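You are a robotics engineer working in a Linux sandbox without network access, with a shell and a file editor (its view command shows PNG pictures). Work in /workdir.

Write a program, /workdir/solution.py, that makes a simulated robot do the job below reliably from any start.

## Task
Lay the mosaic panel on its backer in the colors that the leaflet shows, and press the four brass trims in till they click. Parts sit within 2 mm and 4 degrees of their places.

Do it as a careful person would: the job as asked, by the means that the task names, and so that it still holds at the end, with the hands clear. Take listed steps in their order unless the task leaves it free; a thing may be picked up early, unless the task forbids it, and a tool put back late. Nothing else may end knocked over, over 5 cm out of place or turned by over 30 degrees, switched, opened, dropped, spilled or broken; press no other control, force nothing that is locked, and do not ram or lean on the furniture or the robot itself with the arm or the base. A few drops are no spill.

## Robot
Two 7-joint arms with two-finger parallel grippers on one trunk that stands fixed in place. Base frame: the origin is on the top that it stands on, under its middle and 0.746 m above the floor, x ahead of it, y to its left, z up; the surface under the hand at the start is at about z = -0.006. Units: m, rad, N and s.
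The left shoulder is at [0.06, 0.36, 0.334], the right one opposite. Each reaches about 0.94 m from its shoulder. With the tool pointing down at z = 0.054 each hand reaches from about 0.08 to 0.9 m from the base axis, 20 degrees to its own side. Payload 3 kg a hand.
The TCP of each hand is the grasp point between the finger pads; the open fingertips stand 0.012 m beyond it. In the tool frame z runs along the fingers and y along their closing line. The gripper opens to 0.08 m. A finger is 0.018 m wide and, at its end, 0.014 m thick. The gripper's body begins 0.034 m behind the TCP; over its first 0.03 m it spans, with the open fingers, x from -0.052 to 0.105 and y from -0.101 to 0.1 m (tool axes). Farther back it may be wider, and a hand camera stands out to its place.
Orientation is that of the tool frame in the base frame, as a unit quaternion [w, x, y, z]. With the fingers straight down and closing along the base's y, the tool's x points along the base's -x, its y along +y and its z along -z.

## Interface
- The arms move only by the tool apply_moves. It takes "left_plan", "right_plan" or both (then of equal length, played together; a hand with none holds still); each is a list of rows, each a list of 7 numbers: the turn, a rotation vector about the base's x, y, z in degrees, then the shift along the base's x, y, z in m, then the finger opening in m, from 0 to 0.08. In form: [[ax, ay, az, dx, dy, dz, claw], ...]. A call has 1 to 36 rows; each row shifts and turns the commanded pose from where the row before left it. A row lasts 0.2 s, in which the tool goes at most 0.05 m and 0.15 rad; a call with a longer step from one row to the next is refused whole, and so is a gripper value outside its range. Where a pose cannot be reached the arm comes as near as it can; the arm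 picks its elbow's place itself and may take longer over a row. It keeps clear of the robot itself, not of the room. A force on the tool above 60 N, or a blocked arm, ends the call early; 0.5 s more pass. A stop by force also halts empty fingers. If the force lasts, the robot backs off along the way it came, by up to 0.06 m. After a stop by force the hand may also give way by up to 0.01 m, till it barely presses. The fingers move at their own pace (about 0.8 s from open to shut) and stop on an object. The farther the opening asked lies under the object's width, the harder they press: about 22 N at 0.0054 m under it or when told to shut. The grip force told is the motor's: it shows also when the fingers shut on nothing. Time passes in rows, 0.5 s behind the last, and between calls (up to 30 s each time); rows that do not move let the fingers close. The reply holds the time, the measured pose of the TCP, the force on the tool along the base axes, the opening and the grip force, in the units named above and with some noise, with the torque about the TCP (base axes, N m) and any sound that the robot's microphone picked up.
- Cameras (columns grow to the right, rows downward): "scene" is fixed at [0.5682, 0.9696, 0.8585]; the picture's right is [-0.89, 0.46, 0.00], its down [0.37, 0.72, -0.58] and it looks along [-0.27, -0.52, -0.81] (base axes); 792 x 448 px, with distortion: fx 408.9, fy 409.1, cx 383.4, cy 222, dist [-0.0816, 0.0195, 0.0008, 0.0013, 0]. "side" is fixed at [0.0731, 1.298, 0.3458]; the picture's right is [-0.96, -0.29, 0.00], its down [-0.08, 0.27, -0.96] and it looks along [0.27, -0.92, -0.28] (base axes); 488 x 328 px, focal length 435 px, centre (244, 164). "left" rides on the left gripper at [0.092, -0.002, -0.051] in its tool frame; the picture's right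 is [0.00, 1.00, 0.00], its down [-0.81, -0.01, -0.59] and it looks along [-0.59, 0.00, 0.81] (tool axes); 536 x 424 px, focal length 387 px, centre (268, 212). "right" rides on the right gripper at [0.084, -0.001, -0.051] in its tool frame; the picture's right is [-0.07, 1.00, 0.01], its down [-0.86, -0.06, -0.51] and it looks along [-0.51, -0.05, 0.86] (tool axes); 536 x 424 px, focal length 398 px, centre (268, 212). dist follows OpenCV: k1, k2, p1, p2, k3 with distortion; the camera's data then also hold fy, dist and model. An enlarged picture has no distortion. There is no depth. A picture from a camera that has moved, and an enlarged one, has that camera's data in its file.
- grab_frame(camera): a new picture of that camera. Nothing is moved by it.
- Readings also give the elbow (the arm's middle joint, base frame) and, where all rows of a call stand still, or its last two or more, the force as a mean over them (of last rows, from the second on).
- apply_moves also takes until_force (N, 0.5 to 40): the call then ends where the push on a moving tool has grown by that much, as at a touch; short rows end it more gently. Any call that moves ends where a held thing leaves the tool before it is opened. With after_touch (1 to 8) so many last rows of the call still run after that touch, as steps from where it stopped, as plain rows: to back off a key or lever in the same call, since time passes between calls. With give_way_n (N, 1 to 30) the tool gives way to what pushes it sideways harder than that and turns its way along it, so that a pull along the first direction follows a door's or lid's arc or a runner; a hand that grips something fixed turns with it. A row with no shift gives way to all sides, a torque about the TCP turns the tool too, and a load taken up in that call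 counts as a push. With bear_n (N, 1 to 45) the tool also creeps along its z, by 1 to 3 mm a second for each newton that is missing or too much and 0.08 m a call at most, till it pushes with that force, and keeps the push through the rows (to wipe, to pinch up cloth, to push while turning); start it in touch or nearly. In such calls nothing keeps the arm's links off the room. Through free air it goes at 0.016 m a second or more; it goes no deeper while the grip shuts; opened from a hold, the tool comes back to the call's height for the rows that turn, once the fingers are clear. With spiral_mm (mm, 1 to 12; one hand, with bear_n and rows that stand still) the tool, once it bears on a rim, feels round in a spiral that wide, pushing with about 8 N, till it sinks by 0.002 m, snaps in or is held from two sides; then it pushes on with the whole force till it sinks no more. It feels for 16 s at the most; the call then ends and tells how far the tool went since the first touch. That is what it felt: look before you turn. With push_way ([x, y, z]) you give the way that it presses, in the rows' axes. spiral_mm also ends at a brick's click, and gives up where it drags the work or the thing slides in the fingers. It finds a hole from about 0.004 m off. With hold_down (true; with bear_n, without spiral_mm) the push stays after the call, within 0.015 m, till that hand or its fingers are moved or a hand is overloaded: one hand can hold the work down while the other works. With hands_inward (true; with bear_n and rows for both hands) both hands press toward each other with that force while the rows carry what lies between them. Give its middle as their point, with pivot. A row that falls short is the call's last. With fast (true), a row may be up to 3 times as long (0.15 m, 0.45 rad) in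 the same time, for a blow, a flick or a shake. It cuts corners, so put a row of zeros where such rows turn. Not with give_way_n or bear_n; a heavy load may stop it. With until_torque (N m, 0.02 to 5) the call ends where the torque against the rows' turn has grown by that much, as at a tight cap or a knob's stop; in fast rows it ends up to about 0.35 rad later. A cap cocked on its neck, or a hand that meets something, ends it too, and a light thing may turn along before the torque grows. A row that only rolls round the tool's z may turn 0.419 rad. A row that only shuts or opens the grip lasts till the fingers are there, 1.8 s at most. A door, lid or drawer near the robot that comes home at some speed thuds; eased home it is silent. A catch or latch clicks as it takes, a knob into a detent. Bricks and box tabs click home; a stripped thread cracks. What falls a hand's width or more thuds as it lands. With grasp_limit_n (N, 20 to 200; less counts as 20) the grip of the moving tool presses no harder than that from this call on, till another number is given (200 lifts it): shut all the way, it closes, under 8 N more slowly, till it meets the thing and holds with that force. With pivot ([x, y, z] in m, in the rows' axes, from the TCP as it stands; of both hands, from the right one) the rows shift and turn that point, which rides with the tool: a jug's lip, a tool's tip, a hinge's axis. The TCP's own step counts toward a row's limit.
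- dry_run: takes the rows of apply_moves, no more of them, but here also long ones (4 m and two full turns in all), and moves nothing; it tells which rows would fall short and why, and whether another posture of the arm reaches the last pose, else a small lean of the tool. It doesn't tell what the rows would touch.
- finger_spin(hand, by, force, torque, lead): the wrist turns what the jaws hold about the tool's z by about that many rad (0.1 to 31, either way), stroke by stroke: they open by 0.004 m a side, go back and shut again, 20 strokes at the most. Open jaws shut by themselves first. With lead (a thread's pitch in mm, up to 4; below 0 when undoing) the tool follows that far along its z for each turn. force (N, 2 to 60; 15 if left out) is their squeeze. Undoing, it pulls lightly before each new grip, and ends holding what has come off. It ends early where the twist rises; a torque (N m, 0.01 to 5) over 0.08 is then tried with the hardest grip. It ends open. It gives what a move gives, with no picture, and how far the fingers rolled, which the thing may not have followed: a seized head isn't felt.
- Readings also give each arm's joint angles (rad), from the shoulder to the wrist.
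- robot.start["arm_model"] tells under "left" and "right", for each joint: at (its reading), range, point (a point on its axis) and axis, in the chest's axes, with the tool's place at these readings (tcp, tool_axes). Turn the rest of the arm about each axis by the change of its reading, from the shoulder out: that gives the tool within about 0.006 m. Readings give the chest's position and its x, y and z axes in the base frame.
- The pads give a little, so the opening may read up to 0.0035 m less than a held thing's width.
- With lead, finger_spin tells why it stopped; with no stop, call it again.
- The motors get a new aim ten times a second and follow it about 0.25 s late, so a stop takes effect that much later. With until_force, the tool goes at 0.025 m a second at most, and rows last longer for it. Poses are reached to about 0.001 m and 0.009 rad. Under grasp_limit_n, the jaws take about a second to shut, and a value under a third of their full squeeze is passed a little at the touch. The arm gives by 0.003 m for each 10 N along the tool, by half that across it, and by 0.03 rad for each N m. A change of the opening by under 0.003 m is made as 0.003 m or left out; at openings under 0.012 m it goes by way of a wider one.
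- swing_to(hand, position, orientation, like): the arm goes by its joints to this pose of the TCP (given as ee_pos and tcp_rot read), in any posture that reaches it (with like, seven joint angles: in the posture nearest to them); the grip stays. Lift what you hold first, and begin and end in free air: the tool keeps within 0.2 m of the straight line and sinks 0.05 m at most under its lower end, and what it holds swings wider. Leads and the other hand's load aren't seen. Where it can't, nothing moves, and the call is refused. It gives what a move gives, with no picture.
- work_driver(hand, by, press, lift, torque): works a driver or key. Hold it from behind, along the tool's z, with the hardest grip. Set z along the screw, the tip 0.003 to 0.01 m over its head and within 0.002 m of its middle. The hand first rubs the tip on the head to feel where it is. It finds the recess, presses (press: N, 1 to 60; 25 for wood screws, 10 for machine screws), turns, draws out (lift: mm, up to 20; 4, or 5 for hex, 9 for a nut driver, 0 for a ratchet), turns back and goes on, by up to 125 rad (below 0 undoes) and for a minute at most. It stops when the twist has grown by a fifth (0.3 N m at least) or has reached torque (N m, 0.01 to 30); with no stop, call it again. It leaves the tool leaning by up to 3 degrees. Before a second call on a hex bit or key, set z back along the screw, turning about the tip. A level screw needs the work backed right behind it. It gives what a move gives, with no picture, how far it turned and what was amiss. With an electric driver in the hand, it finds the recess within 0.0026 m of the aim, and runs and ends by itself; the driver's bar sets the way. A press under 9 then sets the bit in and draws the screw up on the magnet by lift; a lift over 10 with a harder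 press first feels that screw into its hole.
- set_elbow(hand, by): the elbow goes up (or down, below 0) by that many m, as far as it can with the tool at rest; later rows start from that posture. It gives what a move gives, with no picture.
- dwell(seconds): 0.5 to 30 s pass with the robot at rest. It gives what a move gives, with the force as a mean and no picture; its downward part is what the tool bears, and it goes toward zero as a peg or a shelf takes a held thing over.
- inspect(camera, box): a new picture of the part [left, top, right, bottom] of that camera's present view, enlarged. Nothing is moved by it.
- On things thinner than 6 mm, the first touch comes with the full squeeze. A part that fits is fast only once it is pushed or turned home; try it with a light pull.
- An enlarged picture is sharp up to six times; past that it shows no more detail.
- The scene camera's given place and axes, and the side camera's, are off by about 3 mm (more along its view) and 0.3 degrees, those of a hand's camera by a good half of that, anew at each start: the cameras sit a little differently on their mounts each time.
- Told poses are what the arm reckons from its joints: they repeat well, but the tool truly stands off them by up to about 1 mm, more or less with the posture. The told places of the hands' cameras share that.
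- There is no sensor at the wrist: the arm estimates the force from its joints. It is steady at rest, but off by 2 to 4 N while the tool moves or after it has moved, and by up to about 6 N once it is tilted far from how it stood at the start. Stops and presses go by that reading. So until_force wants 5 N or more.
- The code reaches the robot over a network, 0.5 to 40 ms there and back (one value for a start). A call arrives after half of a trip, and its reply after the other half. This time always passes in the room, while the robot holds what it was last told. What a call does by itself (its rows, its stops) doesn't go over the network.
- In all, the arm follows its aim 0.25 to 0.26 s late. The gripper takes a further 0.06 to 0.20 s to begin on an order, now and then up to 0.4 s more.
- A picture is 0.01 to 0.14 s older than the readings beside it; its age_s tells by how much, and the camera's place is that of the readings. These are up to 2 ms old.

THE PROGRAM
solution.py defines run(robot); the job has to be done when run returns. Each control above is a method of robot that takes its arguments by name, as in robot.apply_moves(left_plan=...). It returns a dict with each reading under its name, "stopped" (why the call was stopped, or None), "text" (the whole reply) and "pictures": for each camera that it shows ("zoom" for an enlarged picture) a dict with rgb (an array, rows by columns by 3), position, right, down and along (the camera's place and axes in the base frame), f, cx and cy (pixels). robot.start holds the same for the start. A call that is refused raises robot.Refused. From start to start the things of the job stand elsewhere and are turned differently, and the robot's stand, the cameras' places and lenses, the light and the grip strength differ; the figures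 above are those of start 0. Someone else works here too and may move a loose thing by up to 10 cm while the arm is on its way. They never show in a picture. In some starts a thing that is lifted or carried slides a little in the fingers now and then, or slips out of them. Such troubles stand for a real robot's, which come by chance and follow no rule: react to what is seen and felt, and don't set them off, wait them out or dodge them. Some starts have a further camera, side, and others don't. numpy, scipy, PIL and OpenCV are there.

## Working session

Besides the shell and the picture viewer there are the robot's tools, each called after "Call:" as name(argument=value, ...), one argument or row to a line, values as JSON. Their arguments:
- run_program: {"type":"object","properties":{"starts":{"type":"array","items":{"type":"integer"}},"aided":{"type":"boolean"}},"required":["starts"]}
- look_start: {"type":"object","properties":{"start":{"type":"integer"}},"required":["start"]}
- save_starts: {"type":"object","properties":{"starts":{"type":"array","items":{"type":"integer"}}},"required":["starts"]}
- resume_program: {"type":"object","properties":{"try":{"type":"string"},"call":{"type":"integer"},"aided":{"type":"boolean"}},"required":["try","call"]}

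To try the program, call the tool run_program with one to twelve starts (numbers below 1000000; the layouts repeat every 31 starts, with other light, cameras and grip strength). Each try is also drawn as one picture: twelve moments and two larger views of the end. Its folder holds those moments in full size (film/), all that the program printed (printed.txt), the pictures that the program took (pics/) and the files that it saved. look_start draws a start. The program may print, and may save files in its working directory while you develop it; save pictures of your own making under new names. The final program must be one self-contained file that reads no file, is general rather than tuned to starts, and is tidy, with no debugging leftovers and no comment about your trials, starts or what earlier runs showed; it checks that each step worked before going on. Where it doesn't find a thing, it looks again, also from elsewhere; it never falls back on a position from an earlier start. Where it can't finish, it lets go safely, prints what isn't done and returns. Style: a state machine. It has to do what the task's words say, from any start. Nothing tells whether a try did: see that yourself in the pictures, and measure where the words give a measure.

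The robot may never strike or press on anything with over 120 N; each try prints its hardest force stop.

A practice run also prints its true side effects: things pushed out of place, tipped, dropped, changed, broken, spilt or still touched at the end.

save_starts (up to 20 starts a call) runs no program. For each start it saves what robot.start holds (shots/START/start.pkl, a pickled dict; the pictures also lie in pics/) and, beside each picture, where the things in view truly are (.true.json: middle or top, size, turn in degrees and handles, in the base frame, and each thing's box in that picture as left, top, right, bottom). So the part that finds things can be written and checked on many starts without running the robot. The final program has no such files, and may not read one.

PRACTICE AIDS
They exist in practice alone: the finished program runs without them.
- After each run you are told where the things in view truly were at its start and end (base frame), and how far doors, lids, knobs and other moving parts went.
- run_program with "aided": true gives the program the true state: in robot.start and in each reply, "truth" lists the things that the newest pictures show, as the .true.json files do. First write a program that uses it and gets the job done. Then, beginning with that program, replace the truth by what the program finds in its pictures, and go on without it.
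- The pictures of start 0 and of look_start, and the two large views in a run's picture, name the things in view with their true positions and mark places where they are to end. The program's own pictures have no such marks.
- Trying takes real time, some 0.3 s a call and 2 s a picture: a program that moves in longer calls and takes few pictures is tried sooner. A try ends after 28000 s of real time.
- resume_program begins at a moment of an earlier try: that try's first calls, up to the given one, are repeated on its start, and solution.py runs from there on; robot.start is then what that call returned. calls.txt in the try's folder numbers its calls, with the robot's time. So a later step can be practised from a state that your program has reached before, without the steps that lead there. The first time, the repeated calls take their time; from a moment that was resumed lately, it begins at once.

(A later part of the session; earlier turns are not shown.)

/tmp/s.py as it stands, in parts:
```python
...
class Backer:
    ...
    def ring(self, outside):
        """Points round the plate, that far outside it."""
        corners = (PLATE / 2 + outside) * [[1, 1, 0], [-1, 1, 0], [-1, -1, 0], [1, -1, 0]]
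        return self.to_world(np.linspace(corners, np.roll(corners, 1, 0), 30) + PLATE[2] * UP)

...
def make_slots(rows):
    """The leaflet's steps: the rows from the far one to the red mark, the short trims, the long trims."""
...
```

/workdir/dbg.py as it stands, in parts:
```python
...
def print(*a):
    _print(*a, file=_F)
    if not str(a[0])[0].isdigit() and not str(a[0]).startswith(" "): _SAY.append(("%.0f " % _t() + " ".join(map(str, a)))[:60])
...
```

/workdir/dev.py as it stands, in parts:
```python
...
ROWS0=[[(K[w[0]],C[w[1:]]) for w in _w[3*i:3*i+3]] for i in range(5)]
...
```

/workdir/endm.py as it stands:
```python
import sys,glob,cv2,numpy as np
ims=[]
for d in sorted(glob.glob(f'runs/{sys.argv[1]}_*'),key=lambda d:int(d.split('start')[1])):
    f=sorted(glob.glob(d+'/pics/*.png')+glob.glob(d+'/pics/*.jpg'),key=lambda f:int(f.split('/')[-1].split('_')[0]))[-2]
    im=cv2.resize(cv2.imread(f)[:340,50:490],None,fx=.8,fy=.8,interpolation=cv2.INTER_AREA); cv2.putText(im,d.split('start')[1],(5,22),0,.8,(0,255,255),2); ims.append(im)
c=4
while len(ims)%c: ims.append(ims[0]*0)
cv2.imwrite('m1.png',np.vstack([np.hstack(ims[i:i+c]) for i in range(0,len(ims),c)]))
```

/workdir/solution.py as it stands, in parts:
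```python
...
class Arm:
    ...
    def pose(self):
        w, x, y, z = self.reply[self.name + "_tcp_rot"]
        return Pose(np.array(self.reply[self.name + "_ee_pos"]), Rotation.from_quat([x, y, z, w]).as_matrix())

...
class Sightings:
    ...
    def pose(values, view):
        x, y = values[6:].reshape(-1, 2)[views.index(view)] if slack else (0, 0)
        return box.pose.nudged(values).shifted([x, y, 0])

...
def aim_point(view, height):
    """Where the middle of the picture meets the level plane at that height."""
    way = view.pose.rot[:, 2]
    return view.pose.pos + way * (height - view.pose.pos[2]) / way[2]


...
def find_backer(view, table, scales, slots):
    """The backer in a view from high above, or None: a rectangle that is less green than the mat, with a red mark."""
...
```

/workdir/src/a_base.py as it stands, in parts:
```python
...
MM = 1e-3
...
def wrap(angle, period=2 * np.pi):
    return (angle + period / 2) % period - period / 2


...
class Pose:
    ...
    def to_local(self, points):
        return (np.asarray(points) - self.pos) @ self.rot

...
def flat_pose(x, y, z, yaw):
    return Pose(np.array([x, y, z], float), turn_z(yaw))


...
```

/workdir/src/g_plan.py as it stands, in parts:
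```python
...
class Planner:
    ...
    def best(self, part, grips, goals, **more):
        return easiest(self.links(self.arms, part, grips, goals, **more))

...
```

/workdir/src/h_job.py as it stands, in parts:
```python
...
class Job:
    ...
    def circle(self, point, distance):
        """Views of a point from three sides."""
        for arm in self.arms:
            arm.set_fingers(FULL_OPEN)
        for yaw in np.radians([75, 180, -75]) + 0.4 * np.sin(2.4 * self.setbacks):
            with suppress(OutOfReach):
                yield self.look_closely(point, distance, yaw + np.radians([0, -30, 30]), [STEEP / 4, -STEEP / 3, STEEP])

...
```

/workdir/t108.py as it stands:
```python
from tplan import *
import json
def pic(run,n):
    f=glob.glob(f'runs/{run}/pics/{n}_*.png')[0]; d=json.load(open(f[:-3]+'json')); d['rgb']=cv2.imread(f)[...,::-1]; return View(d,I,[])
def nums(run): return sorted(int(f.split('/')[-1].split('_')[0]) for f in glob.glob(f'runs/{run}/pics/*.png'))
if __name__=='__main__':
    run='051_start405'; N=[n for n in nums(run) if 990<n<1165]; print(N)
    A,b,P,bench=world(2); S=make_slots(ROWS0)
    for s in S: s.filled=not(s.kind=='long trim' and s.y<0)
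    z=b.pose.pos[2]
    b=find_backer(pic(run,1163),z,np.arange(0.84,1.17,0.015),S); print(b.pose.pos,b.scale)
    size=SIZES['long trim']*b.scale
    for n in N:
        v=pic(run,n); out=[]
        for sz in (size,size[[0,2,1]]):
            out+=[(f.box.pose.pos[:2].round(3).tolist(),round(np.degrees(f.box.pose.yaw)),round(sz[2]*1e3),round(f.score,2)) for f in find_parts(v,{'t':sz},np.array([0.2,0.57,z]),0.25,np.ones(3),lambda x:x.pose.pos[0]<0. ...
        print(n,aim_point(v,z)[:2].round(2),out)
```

Call:
run_program(
  starts=[620,623,626,628,631,632,634,637,640,643,646,649],
)

```text
start 620: the program ran to its end; ended at 1205 s after 781 calls; force stops 0; side effects: none; picture: runs/056_start620/film.png
truly, at the start (base frame, m): ribbed backer middle [0.407, 0.365, 0.002], turned -104.0 degrees; long white tile middle [0.406, 0.744, -0.001], turned -88.0 degrees; short black tile middle [0.393, 0.149, -0.001], turned -87.0 degrees; medium brown tile middle [0.355, 0.728, -0.001], turned -113.0 degrees; medium green tile middle [0.308, 0.113, -0.001], turned -167.0 degrees; long brown tile middle [0.521, 0.712, -0.001], turned -98.0 degrees; short white tile middle [0.329, 0.187, -0.001], turned -112.0 degrees; short brown tile middle [0.293, 0.2, -0.001], turned -107.0 degrees; medium white tile middle [0.284, 0.774, -0.001], turned -117.0 degrees; long black tile middle [0.339, 0.613, -0.001], turned 76.0 degrees; long green tile middle [0.434, 0.134, -0.001], turned 85.0 degrees; medium black tile middle [0.386, 0.561, -0.001], turned -123.0 degrees; short brown tile middle [0.195, 0.235, -0.001], turned -92.0 degrees; medium brown tile middle [0.219, 0.587, -0.001], turned -118.0 degrees; short green tile middle [0.459, 0.668,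 -0.001], turned 121.0 degrees; long white tile middle [0.5, 0.593, -0.001], turned 94.0 degrees
truly, at the end (base frame, m): ribbed backer middle [0.395, 0.372, 0.002], turned -104.0 degrees; long white tile middle [0.458, 0.418, 0.01], turned -104.0 degrees; short black tile middle [0.44, 0.348, 0.01], turned -104.0 degrees; medium brown tile middle [0.425, 0.29, 0.01], turned -104.0 degrees; medium green tile middle [0.436, 0.435, 0.01], turned -104.0 degrees; long brown tile middle [0.416, 0.354, 0.01], turned -104.0 degrees; short white tile middle [0.398, 0.286, 0.01], turned -105.0 degrees; short brown tile middle [0.415, 0.452, 0.01], turned -104.0 degrees; medium white tile middle [0.4, 0.395, 0.01], turned -104.0 degrees; long black tile middle [0.379, 0.314, 0.01], turned 75.0 degrees; long green tile middle [0.385, 0.436, 0.01], turned 76.0 degrees; medium black tile middle [0.364, 0.356, 0.01], turned -104.0 degrees; short brown tile middle [0.349, 0.298, 0.01], turned -104.0 degrees; medium brown tile middle [0.363, 0.454, 0.01], turned -104.0 degrees; short green tile middle [0.349, 0.395, 0.01], turned -104.0 degrees; long white tile middle [0.331, 0.327, 0.01], turned -104.0 degrees
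pick: the short tile is not held as it should be
The mosaic is laid and all four trims have clicked.

start 623: the program ran to its end; ended at 1206 s after 791 calls; force stops 0; side effects: none; picture: runs/056_start623/film.png
truly, at the start (base frame, m): ribbed backer middle [0.405, 0.46, 0.007], turned -95.0 degrees; long white tile middle [0.478, 0.691, 0.004], turned -102.0 degrees; short black tile middle [0.31, 0.257, 0.004], turned -93.0 degrees; medium brown tile middle [0.434, 0.813, 0.004], turned 100.0 degrees; medium green tile middle [0.514, 0.816, 0.004], turned -108.0 degrees; long brown tile middle [0.229, 0.674, 0.004], turned -111.0 degrees; short white tile middle [0.324, 0.789, 0.004], turned 107.0 degrees; short brown tile middle [0.261, 0.265, 0.004], turned -105.0 degrees; medium white tile middle [0.4, 0.244, 0.004], turned 91.0 degrees; long black tile middle [0.384, 0.835, 0.004], turned -94.0 degrees; long green tile middle [0.309, 0.689, 0.004], turned -105.0 degrees; medium black tile middle [0.155, 0.265, 0.004], turned -90.0 degrees; short brown tile middle [0.222, 0.83, 0.004], turned 50.0 degrees; medium brown tile middle [0.417, 0.669, 0.004], turned -99.0 degrees; short green tile middle [0.449, 0.231, 0.004], turned -103.0 degrees; long white tile middle [0.36, 0.708, 0.004], turned -100.0 degrees
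truly, at the end (base frame, m): ribbed backer middle [0.393, 0.462, 0.007], turned -96.0 degrees; long white tile middle [0.329, 0.401, 0.017], turned 84.0 degrees; short black tile middle [0.449, 0.443, 0.017], turned 84.0 degrees; medium brown tile middle [0.345, 0.549, 0.017], turned 84.0 degrees; medium green tile middle [0.43, 0.54, 0.017], turned -96.0 degrees; long brown tile middle [0.42, 0.446, 0.017], turned -96.0 degrees; short white tile middle [0.411, 0.366, 0.017], turned 84.0 degrees; short brown tile middle [0.354, 0.371, 0.017], turned -96.0 degrees; medium white tile middle [0.396, 0.489, 0.017], turned 84.0 degrees; long black tile middle [0.386, 0.395, 0.017], turned -96.0 degrees; long green tile middle [0.372, 0.534, 0.017], turned -96.0 degrees; medium black tile middle [0.362, 0.439, 0.017], turned -96.0 degrees; short brown tile middle [0.403, 0.556, 0.017], turned 84.0 degrees; medium brown tile middle [0.441, 0.375, 0.017], turned -97.0 degrees; short green tile middle [0.338, 0.482, 0.017], turned -96.0 degrees; long white tile middle [0.457, 0.524, 0.017], turned -96.0 degrees
pick: something lies under the fingers
The mosaic is laid and all four trims have clicked.

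start 626: the program ran to its end; ended at 1711 s after 924 calls; force stops 0; side effects: none; picture: runs/056_start626/film.png
truly, at the start (base frame, m): ribbed backer middle [0.369, -0.094, -0.002], turned -98.0 degrees; long white tile middle [0.354, 0.259, -0.004], turned 78.0 degrees; short black tile middle [0.239, -0.307, -0.004], turned 80.0 degrees; medium brown tile middle [0.365, 0.157, -0.004], turned -103.0 degrees; medium green tile middle [0.251, 0.104, -0.004], turned -78.0 degrees; long brown tile middle [0.31, 0.283, -0.004], turned -94.0 degrees; short white tile middle [0.366, -0.281, -0.004], turned -93.0 degrees; short brown tile middle [0.329, -0.364, -0.004], turned -170.0 degrees; medium white tile middle [0.171, 0.271, -0.004], turned -60.0 degrees; long black tile middle [0.259, 0.221, -0.004], turned -67.0 degrees; long green tile middle [0.403, 0.272, -0.004], turned -85.0 degrees; medium black tile middle [0.45, -0.315, -0.004], turned 92.0 degrees; short brown tile middle [0.162, -0.278, -0.004], turned -88.0 degrees; medium brown tile middle [0.441, 0.161, -0.004], turned -94.0 degrees; short green tile middle [0.319, -0.268, -0.004], turned -88.0 degrees; long white tile middle [0.117, 0.088, -0.004], turned 94.0 degrees
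truly, at the end (base frame, m): ribbed backer middle [0.361, -0.098, -0.002], turned -97.0 degrees; long white tile middle [0.419, -0.044, 0.007], turned 83.0 degrees; short black tile middle [0.41, -0.116, 0.007], turned -97.0 degrees; medium brown tile middle [0.402, -0.175, 0.007], turned -98.0 degrees; medium green tile middle [0.395, -0.03, 0.007], turned -97.0 degrees; long brown tile middle [0.384, -0.112, 0.007], turned 82.0 degrees; short white tile middle [0.375, -0.183, 0.007], turned -97.0 degrees; short brown tile middle [0.371, -0.015, 0.007], turned -97.0 degrees; medium white tile middle [0.364, -0.075, 0.007], turned -97.0 degrees; long black tile middle [0.353, -0.157, 0.007], turned -97.0 degrees; long green tile middle [0.343, -0.035, 0.007], turned -97.0 degrees; medium black tile middle [0.333, -0.117, 0.007], turned 83.0 degrees; short brown tile middle [0.325, -0.177, 0.007], turned 83.0 degrees; medium brown tile middle [0.32, -0.02, 0.007], turned -97.0 degrees; short green tile middle [0.312, -0.08, 0.007], turned -97.0 degrees; long white tile middle [0.303, -0.151, 0.007], turned 83.0 degrees
pick: the long tile is not held as it should be
drag: the brown short tile is not where it was
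pick: the brass long trim is not where it was
The mosaic is laid and all four trims have clicked.

start 628: the program ran to its end; ended at 1233 s after 799 calls; force stops 0; side effects: none; picture: runs/056_start628/film.png
truly, at the start (base frame, m): ribbed backer middle [0.404, 0.4, 0.004], turned -95.0 degrees; long white tile middle [0.389, 0.757, 0.001], turned 75.0 degrees; short black tile middle [0.346, 0.196, 0.001], turned -94.0 degrees; medium brown tile middle [0.43, 0.602, 0.001], turned 84.0 degrees; medium green tile middle [0.234, 0.785, 0.001], turned 56.0 degrees; long brown tile middle [0.387, 0.622, 0.001], turned 90.0 degrees; short white tile middle [0.401, 0.206, 0.001], turned -108.0 degrees; short brown tile middle [0.265, 0.163, 0.001], turned -108.0 degrees; medium white tile middle [0.297, 0.619, 0.001], turned -103.0 degrees; long black tile middle [0.513, 0.737, 0.001], turned 76.0 degrees; long green tile middle [0.495, 0.613, 0.001], turned -111.0 degrees; medium black tile middle [0.325, 0.71, 0.001], turned -84.0 degrees; short brown tile middle [0.437, 0.148, 0.001], turned 119.0 degrees; medium brown tile middle [0.435, 0.732, 0.001], turned -120.0 degrees; short green tile middle [0.197, 0.232, 0.001], turned 86.0 degrees; long white tile middle [0.232, 0.626, 0.001], turned 84.0 degrees
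truly, at the end (base frame, m): ribbed backer middle [0.39, 0.402, 0.004], turned -95.0 degrees; long white tile middle [0.451, 0.464, 0.013], turned 86.0 degrees; short black tile middle [0.445, 0.385, 0.013], turned -95.0 degrees; medium brown tile middle [0.34, 0.485, 0.013], turned 86.0 degrees; medium green tile middle [0.423, 0.478, 0.013], turned 85.0 degrees; long brown tile middle [0.417, 0.387, 0.013], turned 85.0 degrees; short white tile middle [0.41, 0.307, 0.013], turned -95.0 degrees; short brown tile middle [0.397, 0.493, 0.013], turned -95.0 degrees; medium white tile middle [0.392, 0.427, 0.013], turned -95.0 degrees; long black tile middle [0.384, 0.335, 0.013], turned 85.0 degrees; long green tile middle [0.367, 0.47, 0.013], turned -94.0 degrees; medium black tile middle [0.359, 0.378, 0.013], turned -95.0 degrees; short brown tile middle [0.354, 0.312, 0.013], turned 85.0 degrees; medium brown tile middle [0.439, 0.318, 0.013], turned -95.0 degrees; short green tile middle [0.335, 0.419, 0.013], turned 85.0 degrees; long white tile middle [0.329, 0.34, 0.013], turned 85.0 degrees
seat: the fingers felt nothing under them
The mosaic is laid and all four trims have clicked.

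start 631: the program ran to its end; ended at 1371 s after 852 calls; force stops 0; side effects: none; picture: runs/056_start631/film.png
truly, at the start (base frame, m): ribbed backer middle [0.377, -0.051, 0.002], turned -80.0 degrees; long white tile middle [0.313, 0.15, -0.001], turned 85.0 degrees; short black tile middle [0.386, -0.333, -0.001], turned 94.0 degrees; medium brown tile middle [0.198, 0.299, -0.001], turned -83.0 degrees; medium green tile middle [0.363, 0.159, -0.001], turned -95.0 degrees; long brown tile middle [0.195, 0.148, -0.001], turned -70.0 degrees; short white tile middle [0.483, -0.299, -0.001], turned 140.0 degrees; short brown tile middle [0.357, -0.265, -0.001], turned 104.0 degrees; medium white tile middle [0.429, -0.266, -0.001], turned 93.0 degrees; long black tile middle [0.288, 0.291, -0.001], turned 77.0 degrees; long green tile middle [0.436, 0.18, -0.001], turned -89.0 degrees; medium black tile middle [0.349, 0.336, -0.001], turned -91.0 degrees; short brown tile middle [0.098, 0.165, -0.001], turned -78.0 degrees; medium brown tile middle [0.25, 0.145, -0.001], turned 99.0 degrees; short green tile middle [0.109, -0.219, -0.001], turned -54.0 degrees; long white tile middle [0.4, 0.308, -0.001], turned 105.0 degrees
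truly, at the end (base frame, m): ribbed backer middle [0.367, -0.054, 0.002], turned -80.0 degrees; long white tile middle [0.41, 0.019, 0.011], turned 100.0 degrees; short black tile middle [0.423, -0.058, 0.011], turned 100.0 degrees; medium brown tile middle [0.3, 0.012, 0.011], turned -80.0 degrees; medium green tile middle [0.381, 0.027, 0.011], turned -80.0 degrees; long brown tile middle [0.396, -0.062, 0.011], turned -80.0 degrees; short white tile middle [0.409, -0.138, 0.011], turned 100.0 degrees; short brown tile middle [0.352, 0.034, 0.011], turned 100.0 degrees; medium white tile middle [0.363, -0.029, 0.011], turned 100.0 degrees; long black tile middle [0.377, -0.118, 0.011], turned 100.0 degrees; long green tile middle [0.329, 0.006, 0.011], turned -80.0 degrees; medium black tile middle [0.345, -0.084, 0.011], turned -80.0 degrees; short brown tile middle [0.355, -0.148, 0.011], turned 100.0 degrees; medium brown tile middle [0.433, -0.121, 0.011], turned 100.0 degrees; short green tile middle [0.311, -0.051, 0.011], turned -80.0 degrees; long white tile middle [0.324, -0.127, 0.011], turned 100.0 degrees
place: stopped (right hand): the held thing left the tool; the commanded pose is now the measured one
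pick: the short tile is not held as it should be
place: stopped (left hand): the held thing left the tool; the commanded pose is now the measured one
pick: the medium tile is not held as it should be
The mosaic is laid and all four trims have clicked.

start 632: the program ran to its end; ended at 1366 s after 858 calls; force stops 1, the hardest at 60 N; side effects: none; picture: runs/056_start632/film.png
truly, at the start (base frame, m): ribbed backer middle [0.395, 0.396, 0.006], turned -92.0 degrees; long white tile middle [0.488, 0.605, 0.003], turned -93.0 degrees; short black tile middle [0.487, 0.749, 0.003], turned -109.0 degrees; medium brown tile middle [0.112, 0.673, 0.003], turned -104.0 degrees; medium green tile middle [0.367, 0.759, 0.003], turned 91.0 degrees; long brown tile middle [0.313, 0.651, 0.003], turned -96.0 degrees; short white tile middle [0.385, 0.198, 0.003], turned -117.0 degrees; short brown tile middle [0.256, 0.196, 0.003], turned -100.0 degrees; medium white tile middle [0.335, 0.203, 0.003], turned 89.0 degrees; long black tile middle [0.416, 0.72, 0.003], turned 99.0 degrees; long green tile middle [0.404, 0.039, 0.003], turned -33.0 degrees; medium black tile middle [0.447, 0.165, 0.003], turned 109.0 degrees; short brown tile middle [0.193, 0.179, 0.003], turned -79.0 degrees; medium brown tile middle [0.27, 0.121, 0.003], turned -165.0 degrees; short green tile middle [0.181, 0.704, 0.003], turned -135.0 degrees; long white tile middle [0.434, 0.602, 0.003], turned 95.0 degrees
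truly, at the end (base frame, m): ribbed backer middle [0.383, 0.397, 0.006], turned -91.0 degrees; long white tile middle [0.326, 0.332, 0.015], turned 89.0 degrees; short black tile middle [0.439, 0.382, 0.015], turned -91.0 degrees; medium brown tile middle [0.329, 0.477, 0.015], turned -91.0 degrees; medium green tile middle [0.412, 0.474, 0.015], turned 89.0 degrees; long brown tile middle [0.411, 0.383, 0.015], turned -91.0 degrees; short white tile middle [0.408, 0.304, 0.015], turned -91.0 degrees; short brown tile middle [0.354, 0.306, 0.015], turned -91.0 degrees; medium white tile middle [0.384, 0.423, 0.015], turned 89.0 degrees; long black tile middle [0.382, 0.33, 0.015], turned 89.0 degrees; long green tile middle [0.357, 0.463, 0.015], turned 89.0 degrees; medium black tile middle [0.355, 0.372, 0.015], turned 88.0 degrees; short brown tile middle [0.385, 0.488, 0.015], turned -91.0 degrees; medium brown tile middle [0.436, 0.316, 0.015], turned -92.0 degrees; short green tile middle [0.328, 0.411, 0.015], turned -91.0 degrees; long white tile middle [0.44, 0.461, 0.015], turned 89.0 degrees
pick: the long trim is not held as it should be
place: stopped (left hand): the held thing left the tool; the commanded pose is now the measured one
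pick: the short trim is not held as it should be
The mosaic is laid and all four trims have clicked.

start 634: the program ran to its end; ended at 1405 s after 855 calls; force stops 0; side effects: none; picture: runs/056_start634/film.png
truly, at the start (base frame, m): ribbed backer middle [0.4, 0.397, -0.001], turned -94.0 degrees; long white tile middle [0.243, 0.574, -0.004], turned 86.0 degrees; short black tile middle [0.285, 0.199, -0.004], turned 85.0 degrees; medium brown tile middle [0.509, 0.749, -0.004], turned -103.0 degrees; medium green tile middle [0.196, 0.175, -0.004], turned 74.0 degrees; long brown tile middle [0.125, 0.507, -0.004], turned -75.0 degrees; short white tile middle [0.147, 0.731, -0.004], turned -115.0 degrees; short brown tile middle [0.329, 0.793, -0.004], turned 100.0 degrees; medium white tile middle [0.377, 0.174, -0.004], turned -102.0 degrees; long black tile middle [0.385, 0.762, -0.004], turned -79.0 degrees; long green tile middle [0.363, 0.623, -0.004], turned 102.0 degrees; medium black tile middle [0.33, 0.2, -0.004], turned -94.0 degrees; short brown tile middle [0.441, 0.187, -0.004], turned -96.0 degrees; medium brown tile middle [0.425, 0.641, -0.004], turned 82.0 degrees; short green tile middle [0.451, 0.765, -0.004], turned 55.0 degrees; long white tile middle [0.478, 0.625, -0.004], turned 89.0 degrees
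truly, at the end (base frame, m): ribbed backer middle [0.386, 0.399, -0.001], turned -93.0 degrees; long white tile middle [0.447, 0.465, 0.008], turned 87.0 degrees; short black tile middle [0.443, 0.383, 0.008], turned 87.0 degrees; medium brown tile middle [0.333, 0.485, 0.008], turned -93.0 degrees; medium green tile middle [0.419, 0.48, 0.008], turned -93.0 degrees; long brown tile middle [0.414, 0.385, 0.008], turned -93.0 degrees; short white tile middle [0.409, 0.303, 0.008], turned 87.0 degrees; short brown tile middle [0.391, 0.494, 0.008], turned 87.0 degrees; medium white tile middle [0.387, 0.426, 0.008], turned -93.0 degrees; long black tile middle [0.382, 0.331, 0.008], turned -93.0 degrees; long green tile middle [0.361, 0.47, 0.008], turned 87.0 degrees; medium black tile middle [0.356, 0.375, 0.008], turned -93.0 degrees; short brown tile middle [0.352, 0.306, 0.008], turned -93.0 degrees; medium brown tile middle [0.439, 0.315, 0.008], turned 87.0 degrees; short green tile middle [0.329, 0.416, 0.008], turned -93.0 degrees; long white tile middle [0.325, 0.334, 0.008], turned 87.0 degrees
find: the backer is nowhere to be seen
pick: the brass long trim is not where it was
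The mosaic is laid and all four trims have clicked.

start 637: the program ran to its end; ended at 1235 s after 785 calls; force stops 0; side effects: none; picture: runs/056_start637/film.png
truly, at the start (base frame, m): ribbed backer middle [0.373, -0.023, 0.001], turned -97.0 degrees; long white tile middle [0.409, 0.18, -0.002], turned -97.0 degrees; short black tile middle [0.436, -0.214, -0.002], turned 90.0 degrees; medium brown tile middle [0.49, 0.351, -0.002], turned -103.0 degrees; medium green tile middle [0.278, 0.209, -0.002], turned 93.0 degrees; long brown tile middle [0.275, 0.312, -0.002], turned -82.0 degrees; short white tile middle [0.318, -0.22, -0.002], turned -84.0 degrees; short brown tile middle [0.262, -0.199, -0.002], turned -89.0 degrees; medium white tile middle [0.336, 0.389, -0.002], turned 61.0 degrees; long black tile middle [0.465, 0.179, -0.002], turned -91.0 degrees; long green tile middle [0.195, 0.22, -0.002], turned -66.0 degrees; medium black tile middle [0.44, 0.299, -0.002], turned -98.0 degrees; short brown tile middle [0.361, -0.209, -0.002], turned -90.0 degrees; medium brown tile middle [0.395, 0.344, -0.002], turned -102.0 degrees; short green tile middle [0.121, -0.227, -0.002], turned 56.0 degrees; long white tile middle [0.353, 0.195, -0.002], turned -98.0 degrees
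truly, at the end (base frame, m): ribbed backer middle [0.366, -0.021, 0.001], turned -97.0 degrees; long white tile middle [0.428, 0.037, 0.01], turned -97.0 degrees; short black tile middle [0.419, -0.041, 0.01], turned 83.0 degrees; medium brown tile middle [0.321, 0.063, 0.01], turned -97.0 degrees; medium green tile middle [0.403, 0.053, 0.01], turned 83.0 degrees; long brown tile middle [0.392, -0.037, 0.01], turned -97.0 degrees; short white tile middle [0.382, -0.115, 0.01], turned -97.0 degrees; short brown tile middle [0.327, -0.108, 0.01], turned -97.0 degrees; medium white tile middle [0.369, 0.003, 0.01], turned -97.0 degrees; long black tile middle [0.358, -0.086, 0.01], turned -97.0 degrees; long green tile middle [0.347, 0.047, 0.01], turned -97.0 degrees; medium black tile middle [0.335, -0.043, 0.01], turned -97.0 degrees; short brown tile middle [0.378, 0.069, 0.01], turned -97.0 degrees; medium brown tile middle [0.41, -0.105, 0.01], turned -97.0 degrees; short green tile middle [0.313, -0.002, 0.01], turned 83.0 degrees; long white tile middle [0.304, -0.079, 0.01], turned -97.0 degrees
pick: the short trim is not held as it should be
The mosaic is laid and all four trims have clicked.

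start 640: the program ran to its end; ended at 1181 s after 758 calls; force stops 1, the hardest at 60 N; side effects: none; picture: runs/056_start640/film.png
truly, at the start (base frame, m): ribbed backer middle [0.381, -0.061, 0.005], turned -85.0 degrees; long white tile middle [0.411, 0.316, 0.002], turned -55.0 degrees; short black tile middle [0.249, -0.288, 0.002], turned -87.0 degrees; medium brown tile middle [0.387, -0.262, 0.002], turned -112.0 degrees; medium green tile middle [0.25, 0.258, 0.002], turned -100.0 degrees; long brown tile middle [0.392, -0.34, 0.002], turned 17.0 degrees; short white tile middle [0.364, 0.176, 0.002], turned -63.0 degrees; short brown tile middle [0.328, -0.261, 0.002], turned -91.0 degrees; medium white tile middle [0.127, 0.245, 0.002], turned -102.0 degrees; long black tile middle [0.194, 0.12, 0.002], turned -103.0 degrees; long green tile middle [0.317, 0.16, 0.002], turned 103.0 degrees; medium black tile middle [0.303, 0.285, 0.002], turned 91.0 degrees; short brown tile middle [0.177, -0.264, 0.002], turned -81.0 degrees; medium brown tile middle [0.257, 0.144, 0.002], turned -111.0 degrees; short green tile middle [0.463, -0.266, 0.002], turned -45.0 degrees; long white tile middle [0.342, 0.319, 0.002], turned -87.0 degrees
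truly, at the end (base frame, m): ribbed backer middle [0.373, -0.066, 0.005], turned -86.0 degrees; long white tile middle [0.324, -0.135, 0.014], turned -86.0 degrees; short black tile middle [0.429, -0.075, 0.014], turned -86.0 degrees; medium brown tile middle [0.434, -0.139, 0.014], turned -86.0 degrees; medium green tile middle [0.394, 0.014, 0.014], turned -85.0 degrees; long brown tile middle [0.402, -0.076, 0.014], turned 94.0 degrees; short white tile middle [0.408, -0.154, 0.014], turned -86.0 degrees; short brown tile middle [0.366, 0.024, 0.014], turned -85.0 degrees; medium white tile middle [0.371, -0.041, 0.014], turned -85.0 degrees; long black tile middle [0.378, -0.131, 0.014], turned -86.0 degrees; long green tile middle [0.341, -0.003, 0.014], turned 95.0 degrees; medium black tile middle [0.348, -0.094, 0.014], turned 94.0 degrees; short brown tile middle [0.353, -0.158, 0.014], turned -86.0 degrees; medium brown tile middle [0.313, 0.007, 0.014], turned -86.0 degrees; short green tile middle [0.317, -0.058, 0.014], turned 94.0 degrees; long white tile middle [0.423, 0.004, 0.014], turned -85.0 degrees
drag: the hand was stopped by force
The mosaic is laid and all four trims have clicked.

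start 643: the program ran to its end; ended at 1857 s after 1111 calls; force stops 0; side effects: none; picture: runs/056_start643/film.png
truly, at the start (base frame, m): ribbed backer middle [0.357, -0.001, -0.001], turned -89.0 degrees; long white tile middle [0.276, -0.307, -0.004], turned 17.0 degrees; short black tile middle [0.312, -0.179, -0.004], turned -68.0 degrees; medium brown tile middle [0.417, 0.35, -0.004], turned 63.0 degrees; medium green tile middle [0.157, -0.186, -0.004], turned 74.0 degrees; long brown tile middle [0.448, 0.229, -0.004], turned -86.0 degrees; short white tile middle [0.369, -0.177, -0.004], turned -74.0 degrees; short brown tile middle [0.272, -0.208, -0.004], turned -92.0 degrees; medium white tile middle [0.216, 0.226, -0.004], turned -94.0 degrees; long black tile middle [0.132, 0.211, -0.004], turned -106.0 degrees; long green tile middle [0.325, 0.383, -0.004], turned 86.0 degrees; medium black tile middle [0.205, 0.348, -0.004], turned 109.0 degrees; short brown tile middle [0.284, 0.357, -0.004], turned -89.0 degrees; medium brown tile middle [0.36, 0.343, -0.004], turned -94.0 degrees; short green tile middle [0.419, -0.193, -0.004], turned -63.0 degrees; long white tile middle [0.274, 0.233, -0.004], turned -88.0 degrees
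truly, at the end (base frame, m): ribbed backer middle [0.304, -0.028, -0.001], turned -105.0 degrees; long white tile middle [0.238, -0.075, 0.008], turned 75.0 degrees; short black tile middle [0.352, -0.053, 0.008], turned -105.0 degrees; medium brown tile middle [0.273, 0.056, 0.008], turned 75.0 degrees; medium green tile middle [0.348, 0.036, 0.008], turned 75.0 degrees; long brown tile middle [0.326, -0.047, 0.008], turned -105.0 degrees; short white tile middle [0.307, -0.118, 0.008], turned -105.0 degrees; short brown tile middle [0.326, 0.054, 0.008], turned -105.0 degrees; medium white tile middle [0.311, -0.005, 0.008], turned -105.0 degrees; long black tile middle [0.288, -0.088, 0.008], turned -105.0 degrees; long green tile middle [0.295, 0.038, 0.008], turned -105.0 degrees; medium black tile middle [0.273, -0.045, 0.008], turned -105.0 degrees; short brown tile middle [0.257, -0.105, 0.008], turned -105.0 degrees; medium brown tile middle [0.335, -0.113, 0.008], turned -105.0 degrees; short green tile middle [0.257, -0.003, 0.008], turned -105.0 degrees; long white tile middle [0.37, 0.018, 0.008], turned -105.0 degrees
pick: the long tile is not held as it should be
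place: the short tile is not held as it should be
place: stopped (right hand): the held thing left the tool; the commanded pose is now the measured one
place: the backer is not where it was
place: stopped (left hand): the held thing left the tool; the commanded pose is now the measured one
The mosaic is laid and all four trims have clicked.

start 646: the program ran to its end; ended at 1199 s after 758 calls; force stops 0; side effects: none; picture: runs/056_start646/film.png
truly, at the start (base frame, m): ribbed backer middle [0.374, -0.044, 0.006], turned -86.0 degrees; long white tile middle [0.347, 0.186, 0.003], turned -76.0 degrees; short black tile middle [0.475, -0.245, 0.003], turned 104.0 degrees; medium brown tile middle [0.226, 0.346, 0.003], turned -67.0 degrees; medium green tile middle [0.358, -0.269, 0.003], turned -72.0 degrees; long brown tile middle [0.41, 0.191, 0.003], turned 97.0 degrees; short white tile middle [0.09, 0.197, 0.003], turned 76.0 degrees; short brown tile middle [0.303, -0.268, 0.003], turned -74.0 degrees; medium white tile middle [0.432, 0.294, 0.003], turned -101.0 degrees; long black tile middle [0.197, 0.187, 0.003], turned 96.0 degrees; long green tile middle [0.253, 0.173, 0.003], turned -82.0 degrees; medium black tile middle [0.35, 0.294, 0.003], turned -77.0 degrees; short brown tile middle [0.19, -0.262, 0.003], turned -73.0 degrees; medium brown tile middle [0.283, 0.345, 0.003], turned -88.0 degrees; short green tile middle [0.396, -0.232, 0.003], turned -83.0 degrees; long white tile middle [0.296, 0.19, 0.003], turned -77.0 degrees
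truly, at the end (base frame, m): ribbed backer middle [0.365, -0.045, 0.006], turned -85.0 degrees; long white tile middle [0.416, 0.027, 0.016], turned -85.0 degrees; short black tile middle [0.423, -0.053, 0.016], turned 95.0 degrees; medium brown tile middle [0.303, 0.03, 0.016], turned 95.0 degrees; medium green tile middle [0.387, 0.037, 0.016], turned -85.0 degrees; long brown tile middle [0.395, -0.056, 0.016], turned 95.0 degrees; short white tile middle [0.401, -0.135, 0.016], turned 95.0 degrees; short brown tile middle [0.358, 0.047, 0.016], turned -85.0 degrees; medium white tile middle [0.364, -0.019, 0.016], turned -85.0 degrees; long black tile middle [0.371, -0.112, 0.016], turned 95.0 degrees; long green tile middle [0.332, 0.019, 0.016], turned -85.0 degrees; medium black tile middle [0.34, -0.073, 0.016], turned -85.0 degrees; short brown tile middle [0.345, -0.14, 0.016], turned -85.0 degrees; medium brown tile middle [0.428, -0.121, 0.016], turned -85.0 degrees; short green tile middle [0.308, -0.037, 0.016], turned -86.0 degrees; long white tile middle [0.315, -0.117, 0.016], turned -85.0 degrees
place: the backer is not where it was
The mosaic is laid and all four trims have clicked.

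start 649: the program ran to its end; ended at 1404 s after 875 calls; force stops 0; side effects: none; picture: runs/056_start649/film.png
truly, at the start (base frame, m): ribbed backer middle [0.37, 0.019, 0.0], turned -91.0 degrees; long white tile middle [0.114, 0.208, -0.003], turned -92.0 degrees; short black tile middle [0.38, -0.205, -0.003], turned -107.0 degrees; medium brown tile middle [0.42, 0.357, -0.003], turned -89.0 degrees; medium green tile middle [0.425, -0.192, -0.003], turned 80.0 degrees; long brown tile middle [0.446, 0.249, -0.003], turned -63.0 degrees; short white tile middle [0.271, -0.164, -0.003], turned -86.0 degrees; short brown tile middle [0.095, -0.075, -0.003], turned -132.0 degrees; medium white tile middle [0.277, 0.369, -0.003], turned -95.0 degrees; long black tile middle [0.249, 0.245, -0.003], turned 109.0 degrees; long green tile middle [0.377, 0.229, -0.003], turned 95.0 degrees; medium black tile middle [0.208, 0.357, -0.003], turned -73.0 degrees; short brown tile middle [0.313, -0.208, -0.003], turned -96.0 degrees; medium brown tile middle [0.317, 0.228, -0.003], turned 81.0 degrees; short green tile middle [0.471, 0.406, -0.003], turned 84.0 degrees; long white tile middle [0.339, 0.41, -0.003], turned 97.0 degrees
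truly, at the end (base frame, m): ribbed backer middle [0.359, 0.019, 0.0], turned -90.0 degrees; long white tile middle [0.304, -0.047, 0.009], turned -90.0 degrees; short black tile middle [0.415, 0.006, 0.009], turned 90.0 degrees; medium brown tile middle [0.303, 0.098, 0.009], turned -90.0 degrees; medium green tile middle [0.386, 0.098, 0.009], turned 90.0 degrees; long brown tile middle [0.387, 0.006, 0.009], turned -90.0 degrees; short white tile middle [0.387, -0.072, 0.009], turned -90.0 degrees; short brown tile middle [0.358, 0.11, 0.009], turned -90.0 degrees; medium white tile middle [0.359, 0.045, 0.009], turned -90.0 degrees; long black tile middle [0.359, -0.047, 0.009], turned 90.0 degrees; long green tile middle [0.331, 0.085, 0.009], turned 90.0 degrees; medium black tile middle [0.332, -0.007, 0.009], turned -90.0 degrees; short brown tile middle [0.332, -0.072, 0.009], turned -90.0 degrees; medium brown tile middle [0.415, -0.06, 0.009], turned 90.0 degrees; short green tile middle [0.303, 0.031, 0.009], turned 90.0 degrees; long white tile middle [0.414, 0.085, 0.009], turned 90.0 degrees
place: stopped (left hand): the held thing left the tool; the commanded pose is now the measured one
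place: stopped (right hand): the held thing left the tool; the commanded pose is now the measured one
pick: the brown short tile is not where it was
The mosaic is laid and all four trims have clicked.
```

```bash
cd /workdir && cat > t113.py <<'E'
from dev import *
T={620:"395 372 -104 458 418 -104 440 348 -104 425 290 -104 436 435 -104 416 354 -104 398 286 -105 415 452 -104 400 395 -104 379 314 75 385 436 76 364 356 -104 349 298 -104 363 454 -104 349 395 -104 331 327 -104",
623:"393 462 -96 329 401 84 449 443 84 345 549 84 430 540 -96 420 446 -96 411 366 84 354 371 -96 396 489 84 386 395 -96 372 534 -96 362 439 -96 403 556 84 441 375 -97 338 482 -96 457 524 -96",
626:"361 -98 -97 419 -44 83 410 -116 -97 402 -175 -98 395 -30 -97 384 -112 82 375 -183 -97 371 -15 -97 364 -75 -97 353 -157 -97 343 -35 -97 333 -117 83 325 -177 83 320 -20 -97 312 -80 -97 303 -151 83",
628:"390 402 -95 451 464 86 445 385 -95 340 485 86 423 478 85 417 387 85 410 307 -95 397 493 -95 392 427 -95 384 335 85 367 470 -94 359 378 -95 354 312 85 439 318 -95 335 419 85 329 340 85",
631:"367 -54 -80 410 19 100 423 -58 100 300 12 -80 381 27 -80 396 -62 -80 409 -138 100 352 34 100 363 -29 100 377 -118 100 329 6 -80 345 -84 -80 355 -148 100 433 -121 100 311 -51 -80 324 -127 100",
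632:"383 397 -91 326 332 89 439 382 -91 329 477 -91 412 474 89 411 383 -91 408 304 -91 354 306 -91 384 423 89 382 330 89 357 463 89 355 372 88 385 488 -91 436 316 -92 328 411 -91 440 461 89",
634:"386 399 -93 447 465 87 443 383 87 333 485 -93 419 480 -93 414 385 -93 409 303 87 391 494 87 387 426 -93 382 331 -93 361 470 87 356 375 -93 352 306 -93 439 315 87 329 416 -93 325 334 87",
637:"366 -21 -97 428 37 -97 419 -41 83 321 63 -97 403 53 83 392 -37 -97 382 -115 -97 327 -108 -97 369 3 -97 358 -86 -97 347 47 -97 335 -43 -97 378 69 -97 410 -105 -97 313 -2 83 304 -79 -97",
640:"373 -66 -86 324 -135 -86 429 -75 -86 434 -139 -86 394 14 -85 402 -76 94 408 -154 -86 366 24 -85 371 -41 -85 378 -131 -86 341 -3 95 348 -94 94 353 -158 -86 313 7 -86 317 -58 94 423 4 -85",
643:"304 -28 -105 238 -75 75 352 -53 -105 273 56 75 348 36 75 326 -47 -105 307 -118 -105 326 54 -105 311 -5 -105 288 -88 -105 295 38 -105 273 -45 -105 257 -105 -105 335 -113 -105 257 -3 -105 370 18 -105",
646:"365 -45 -85 416 27 -85 423 -53 95 303 30 95 387 37 -85 395 -56 95 401 -135 95 358 47 -85 364 -19 -85 371 -112 95 332 19 -85 340 -73 -85 345 -140 -85 428 -121 -85 308 -37 -86 315 -117 -85",
649:"359 19 -90 304 -47 -90 415 6 90 303 98 -90 386 98 90 387 6 -90 387 -72 -90 358 110 -90 359 45 -90 359 -47 90 331 85 90 332 -7 -90 332 -72 -90 415 -60 90 303 31 90 414 85 90"}
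N="long white,short black,medium brown,medium green,long brown,short white,short brown,medium white,long black,long green,medium black,short brown,medium brown,short green,long white".split(',')
S=make_slots(ROWS0)
for k,t in T.items():
    a=np.array(t.split(),float).reshape(-1,3); best=None
    for sc in np.arange(0.85,1.15,0.001):
        for dy in np.arange(-.5,.51,.1):
            p=flat_pose(*a[0,:2]*MM,0,np.radians(a[0,2]+dy)).to_local(np.c_[a[1:,:2]*MM,np.zeros(15)])[:,:2]
            e=np.array([min(np.hypot(q[0]-s.x*sc,q[1]-s.y*sc) for s in S if f"{s.kind.split()[0]} {s.colour}"==n) for q,n in zip(p,N)])
            if best is None or (e**2).sum()<best[0]: best=((e**2).sum(),sc,e.max()/MM)
    print(k,'scale %.3f worst %.1f mm, %.0f deg'%(*best[1:],np.abs(wrap(a[1:,2]-a[0,2],180)).max()))
E
python t113.py; python endm.py 056
```

```text
620 scale 0.928 worst 1.3 mm, 1 deg
623 scale 1.056 worst 1.2 mm, 1 deg
626 scale 0.932 worst 1.0 mm, 1 deg
628 scale 1.032 worst 1.4 mm, 1 deg
631 scale 1.006 worst 1.4 mm, 0 deg
632 scale 1.024 worst 1.3 mm, 1 deg
634 scale 1.064 worst 1.1 mm, 0 deg
637 scale 1.014 worst 1.2 mm, 0 deg
640 scale 1.012 worst 0.9 mm, 1 deg
643 scale 0.959 worst 1.0 mm, 0 deg
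646 scale 1.040 worst 1.1 mm, 1 deg
649 scale 1.024 worst 0.8 mm, 0 deg
```

View /workdir/m1.png

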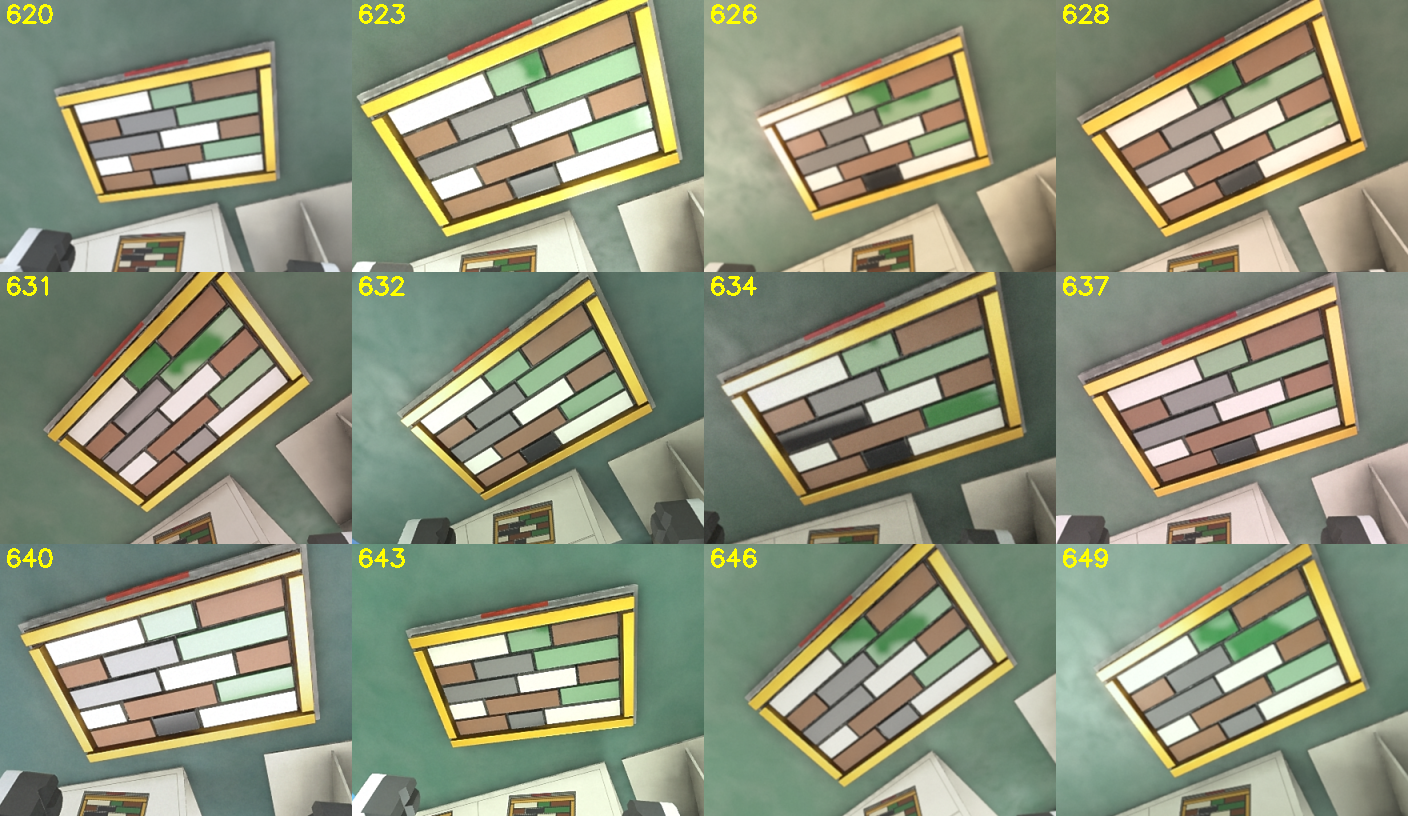

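```bash
cd /workdir && cmp solution.py clean_056.py && cmp solution.py runs/056_start643/solution.py && echo same; cat > t114.py <<'E'
from t108 import *
run='056_start643'; S=make_slots(ROWS0); z=-0.0087; last=None
C=[l.split() for l in open(f'runs/{run}/calls.txt')]; G=[float(c[1]) for c in C if c[3]=='grab_frame']; N=[n for n in nums(run) if n]
for n,t in zip(N,G):
    v=pic(run,n)
    if np.linalg.norm(aim_point(v,z)[:2]-[0.33,0])>0.12: continue
    b=find_backer(v,z,[0.959],[])
    if b and (last is None or np.linalg.norm(b.pose.pos-last)>0.004): print(n,t,b.pose.pos[:2].round(3),round(np.degrees(b.pose.yaw)),flush=True); last=b.pose.pos
E
timeout 400 python t114.py
```

```text
sameTraceback (most recent call last):
  File "/workdir/t114.py", line 5, in <module>
    v=pic(run,n)
  File "/workdir/t108.py", line 4, in pic
    f=glob.glob(f'runs/{run}/pics/{n}_*.png')[0]; d=json.load(open(f[:-3]+'json')); d['rgb']=cv2.imread(f)[...,::-1]; return View(d,I,[])
      ~~~~~~~~~~~~~~~~~~~~~~~~~~~~~~~~~~~~~~~^^^
IndexError: list index out of range
```

View /workdir/runs/056_start643/film.png

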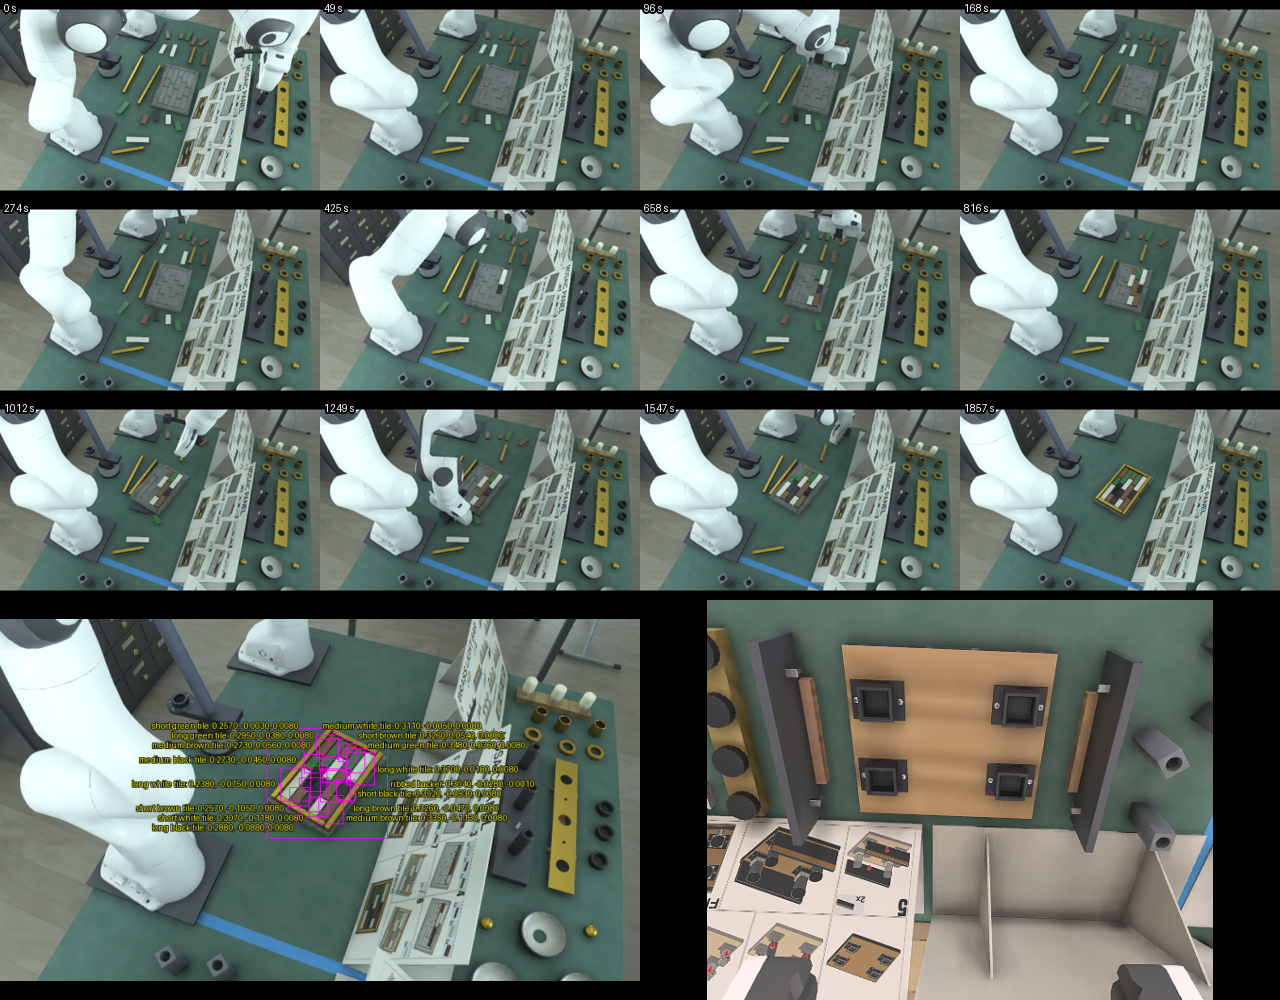

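```bash
cd /workdir && sed -i 's/pics\/{n}_/pics\/{n:03d}_/' t108.py && timeout 500 python t114.py; python - <<'E'
L=[l.split() for l in open('/workdir/runs/056_start643/calls.txt')]
prev=0;cur=''
for n,t,_,k,*r in L:
    t=float(t)
    if k=='grab_frame':
        if 810<t<1020: print(cur,end=' | ')
        cur='@%.0f:'%t
    elif k=='swing_to': cur+='s'
    else: cur+=' %.1f'%(t-prev)
    prev=t
E
```

```text
11 16.1 [0.358 0.002] -89
50 59.3 [0.354 0.001] -89
142 201.6 [0.36  0.001] -89
152 223.1 [ 0.319 -0.004] -89
259 378.7 [0.325 0.001] -89
552 822.7 [0.32  0.002] -89
643 1012.4 [ 0.276 -0.018] -106
647 1017.3 [ 0.281 -0.016] -106
716 1124.3 [ 0.283 -0.02 ] -106
731 1144.1 [ 0.28  -0.018] -106
@804: 1.7 1.4ssssss 0.7 | @820:s 0.7 | @823:ssssss 0.7 | @837:ssssss 0.7 | @871:s 3.6 2.9 0.9ss 0.7 | @885:ss 0.8 | @902: 1.6s 4.9 3.7 0.9 1.3s 0.7 | @918:s 0.7 | @930:s 3.8 4.8 0.9s 0.7 | @943: 1.5ssssss 0.7 | @960:s 5.7 0.7 0.9 0.9ss 0.7 | @973: 4.6 0.7 0.7sssss 3.3 1.4 1.0sssssss 0.7 | @1012: 1.8s 0.7 | 
```

```bash
cd /workdir && cat > t115.py <<'E'
from t108 import *
run='056_start643'; z=-0.0087
C=[l.split() for l in open(f'runs/{run}/calls.txt')]; G=[float(c[1]) for c in C if c[3]=='grab_frame']; N=[n for n in nums(run) if n]
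b=Backer(flat_pose(0.321,0.001,z,np.radians(-89)),0.959); ims=[]
for n,t in zip(N,G):
    if 865<t<980:
        v=pic(run,n); im=np.ascontiguousarray(v.rgb[...,::-1].astype(np.uint8))
        p=v.pose.to_local(b.ring(0).reshape(-1,3)); p=p[p[:,2]>0.02]
        for u in p[:,:2]/p[:,2:]*v.focal+v.centre: cv2.circle(im,tuple(int(x) for x in u),2,(0,0,255),-1)
        cv2.putText(im,'%.0f'%t,(5,35),0,1.2,(0,255,255),2); ims.append(cv2.resize(im,(340,270),interpolation=cv2.INTER_AREA))
cv2.imwrite('m2.png',np.vstack([np.hstack(ims[:4]),np.hstack(ims[4:8])]))
E
python t115.py
```

```text
(no output)
```

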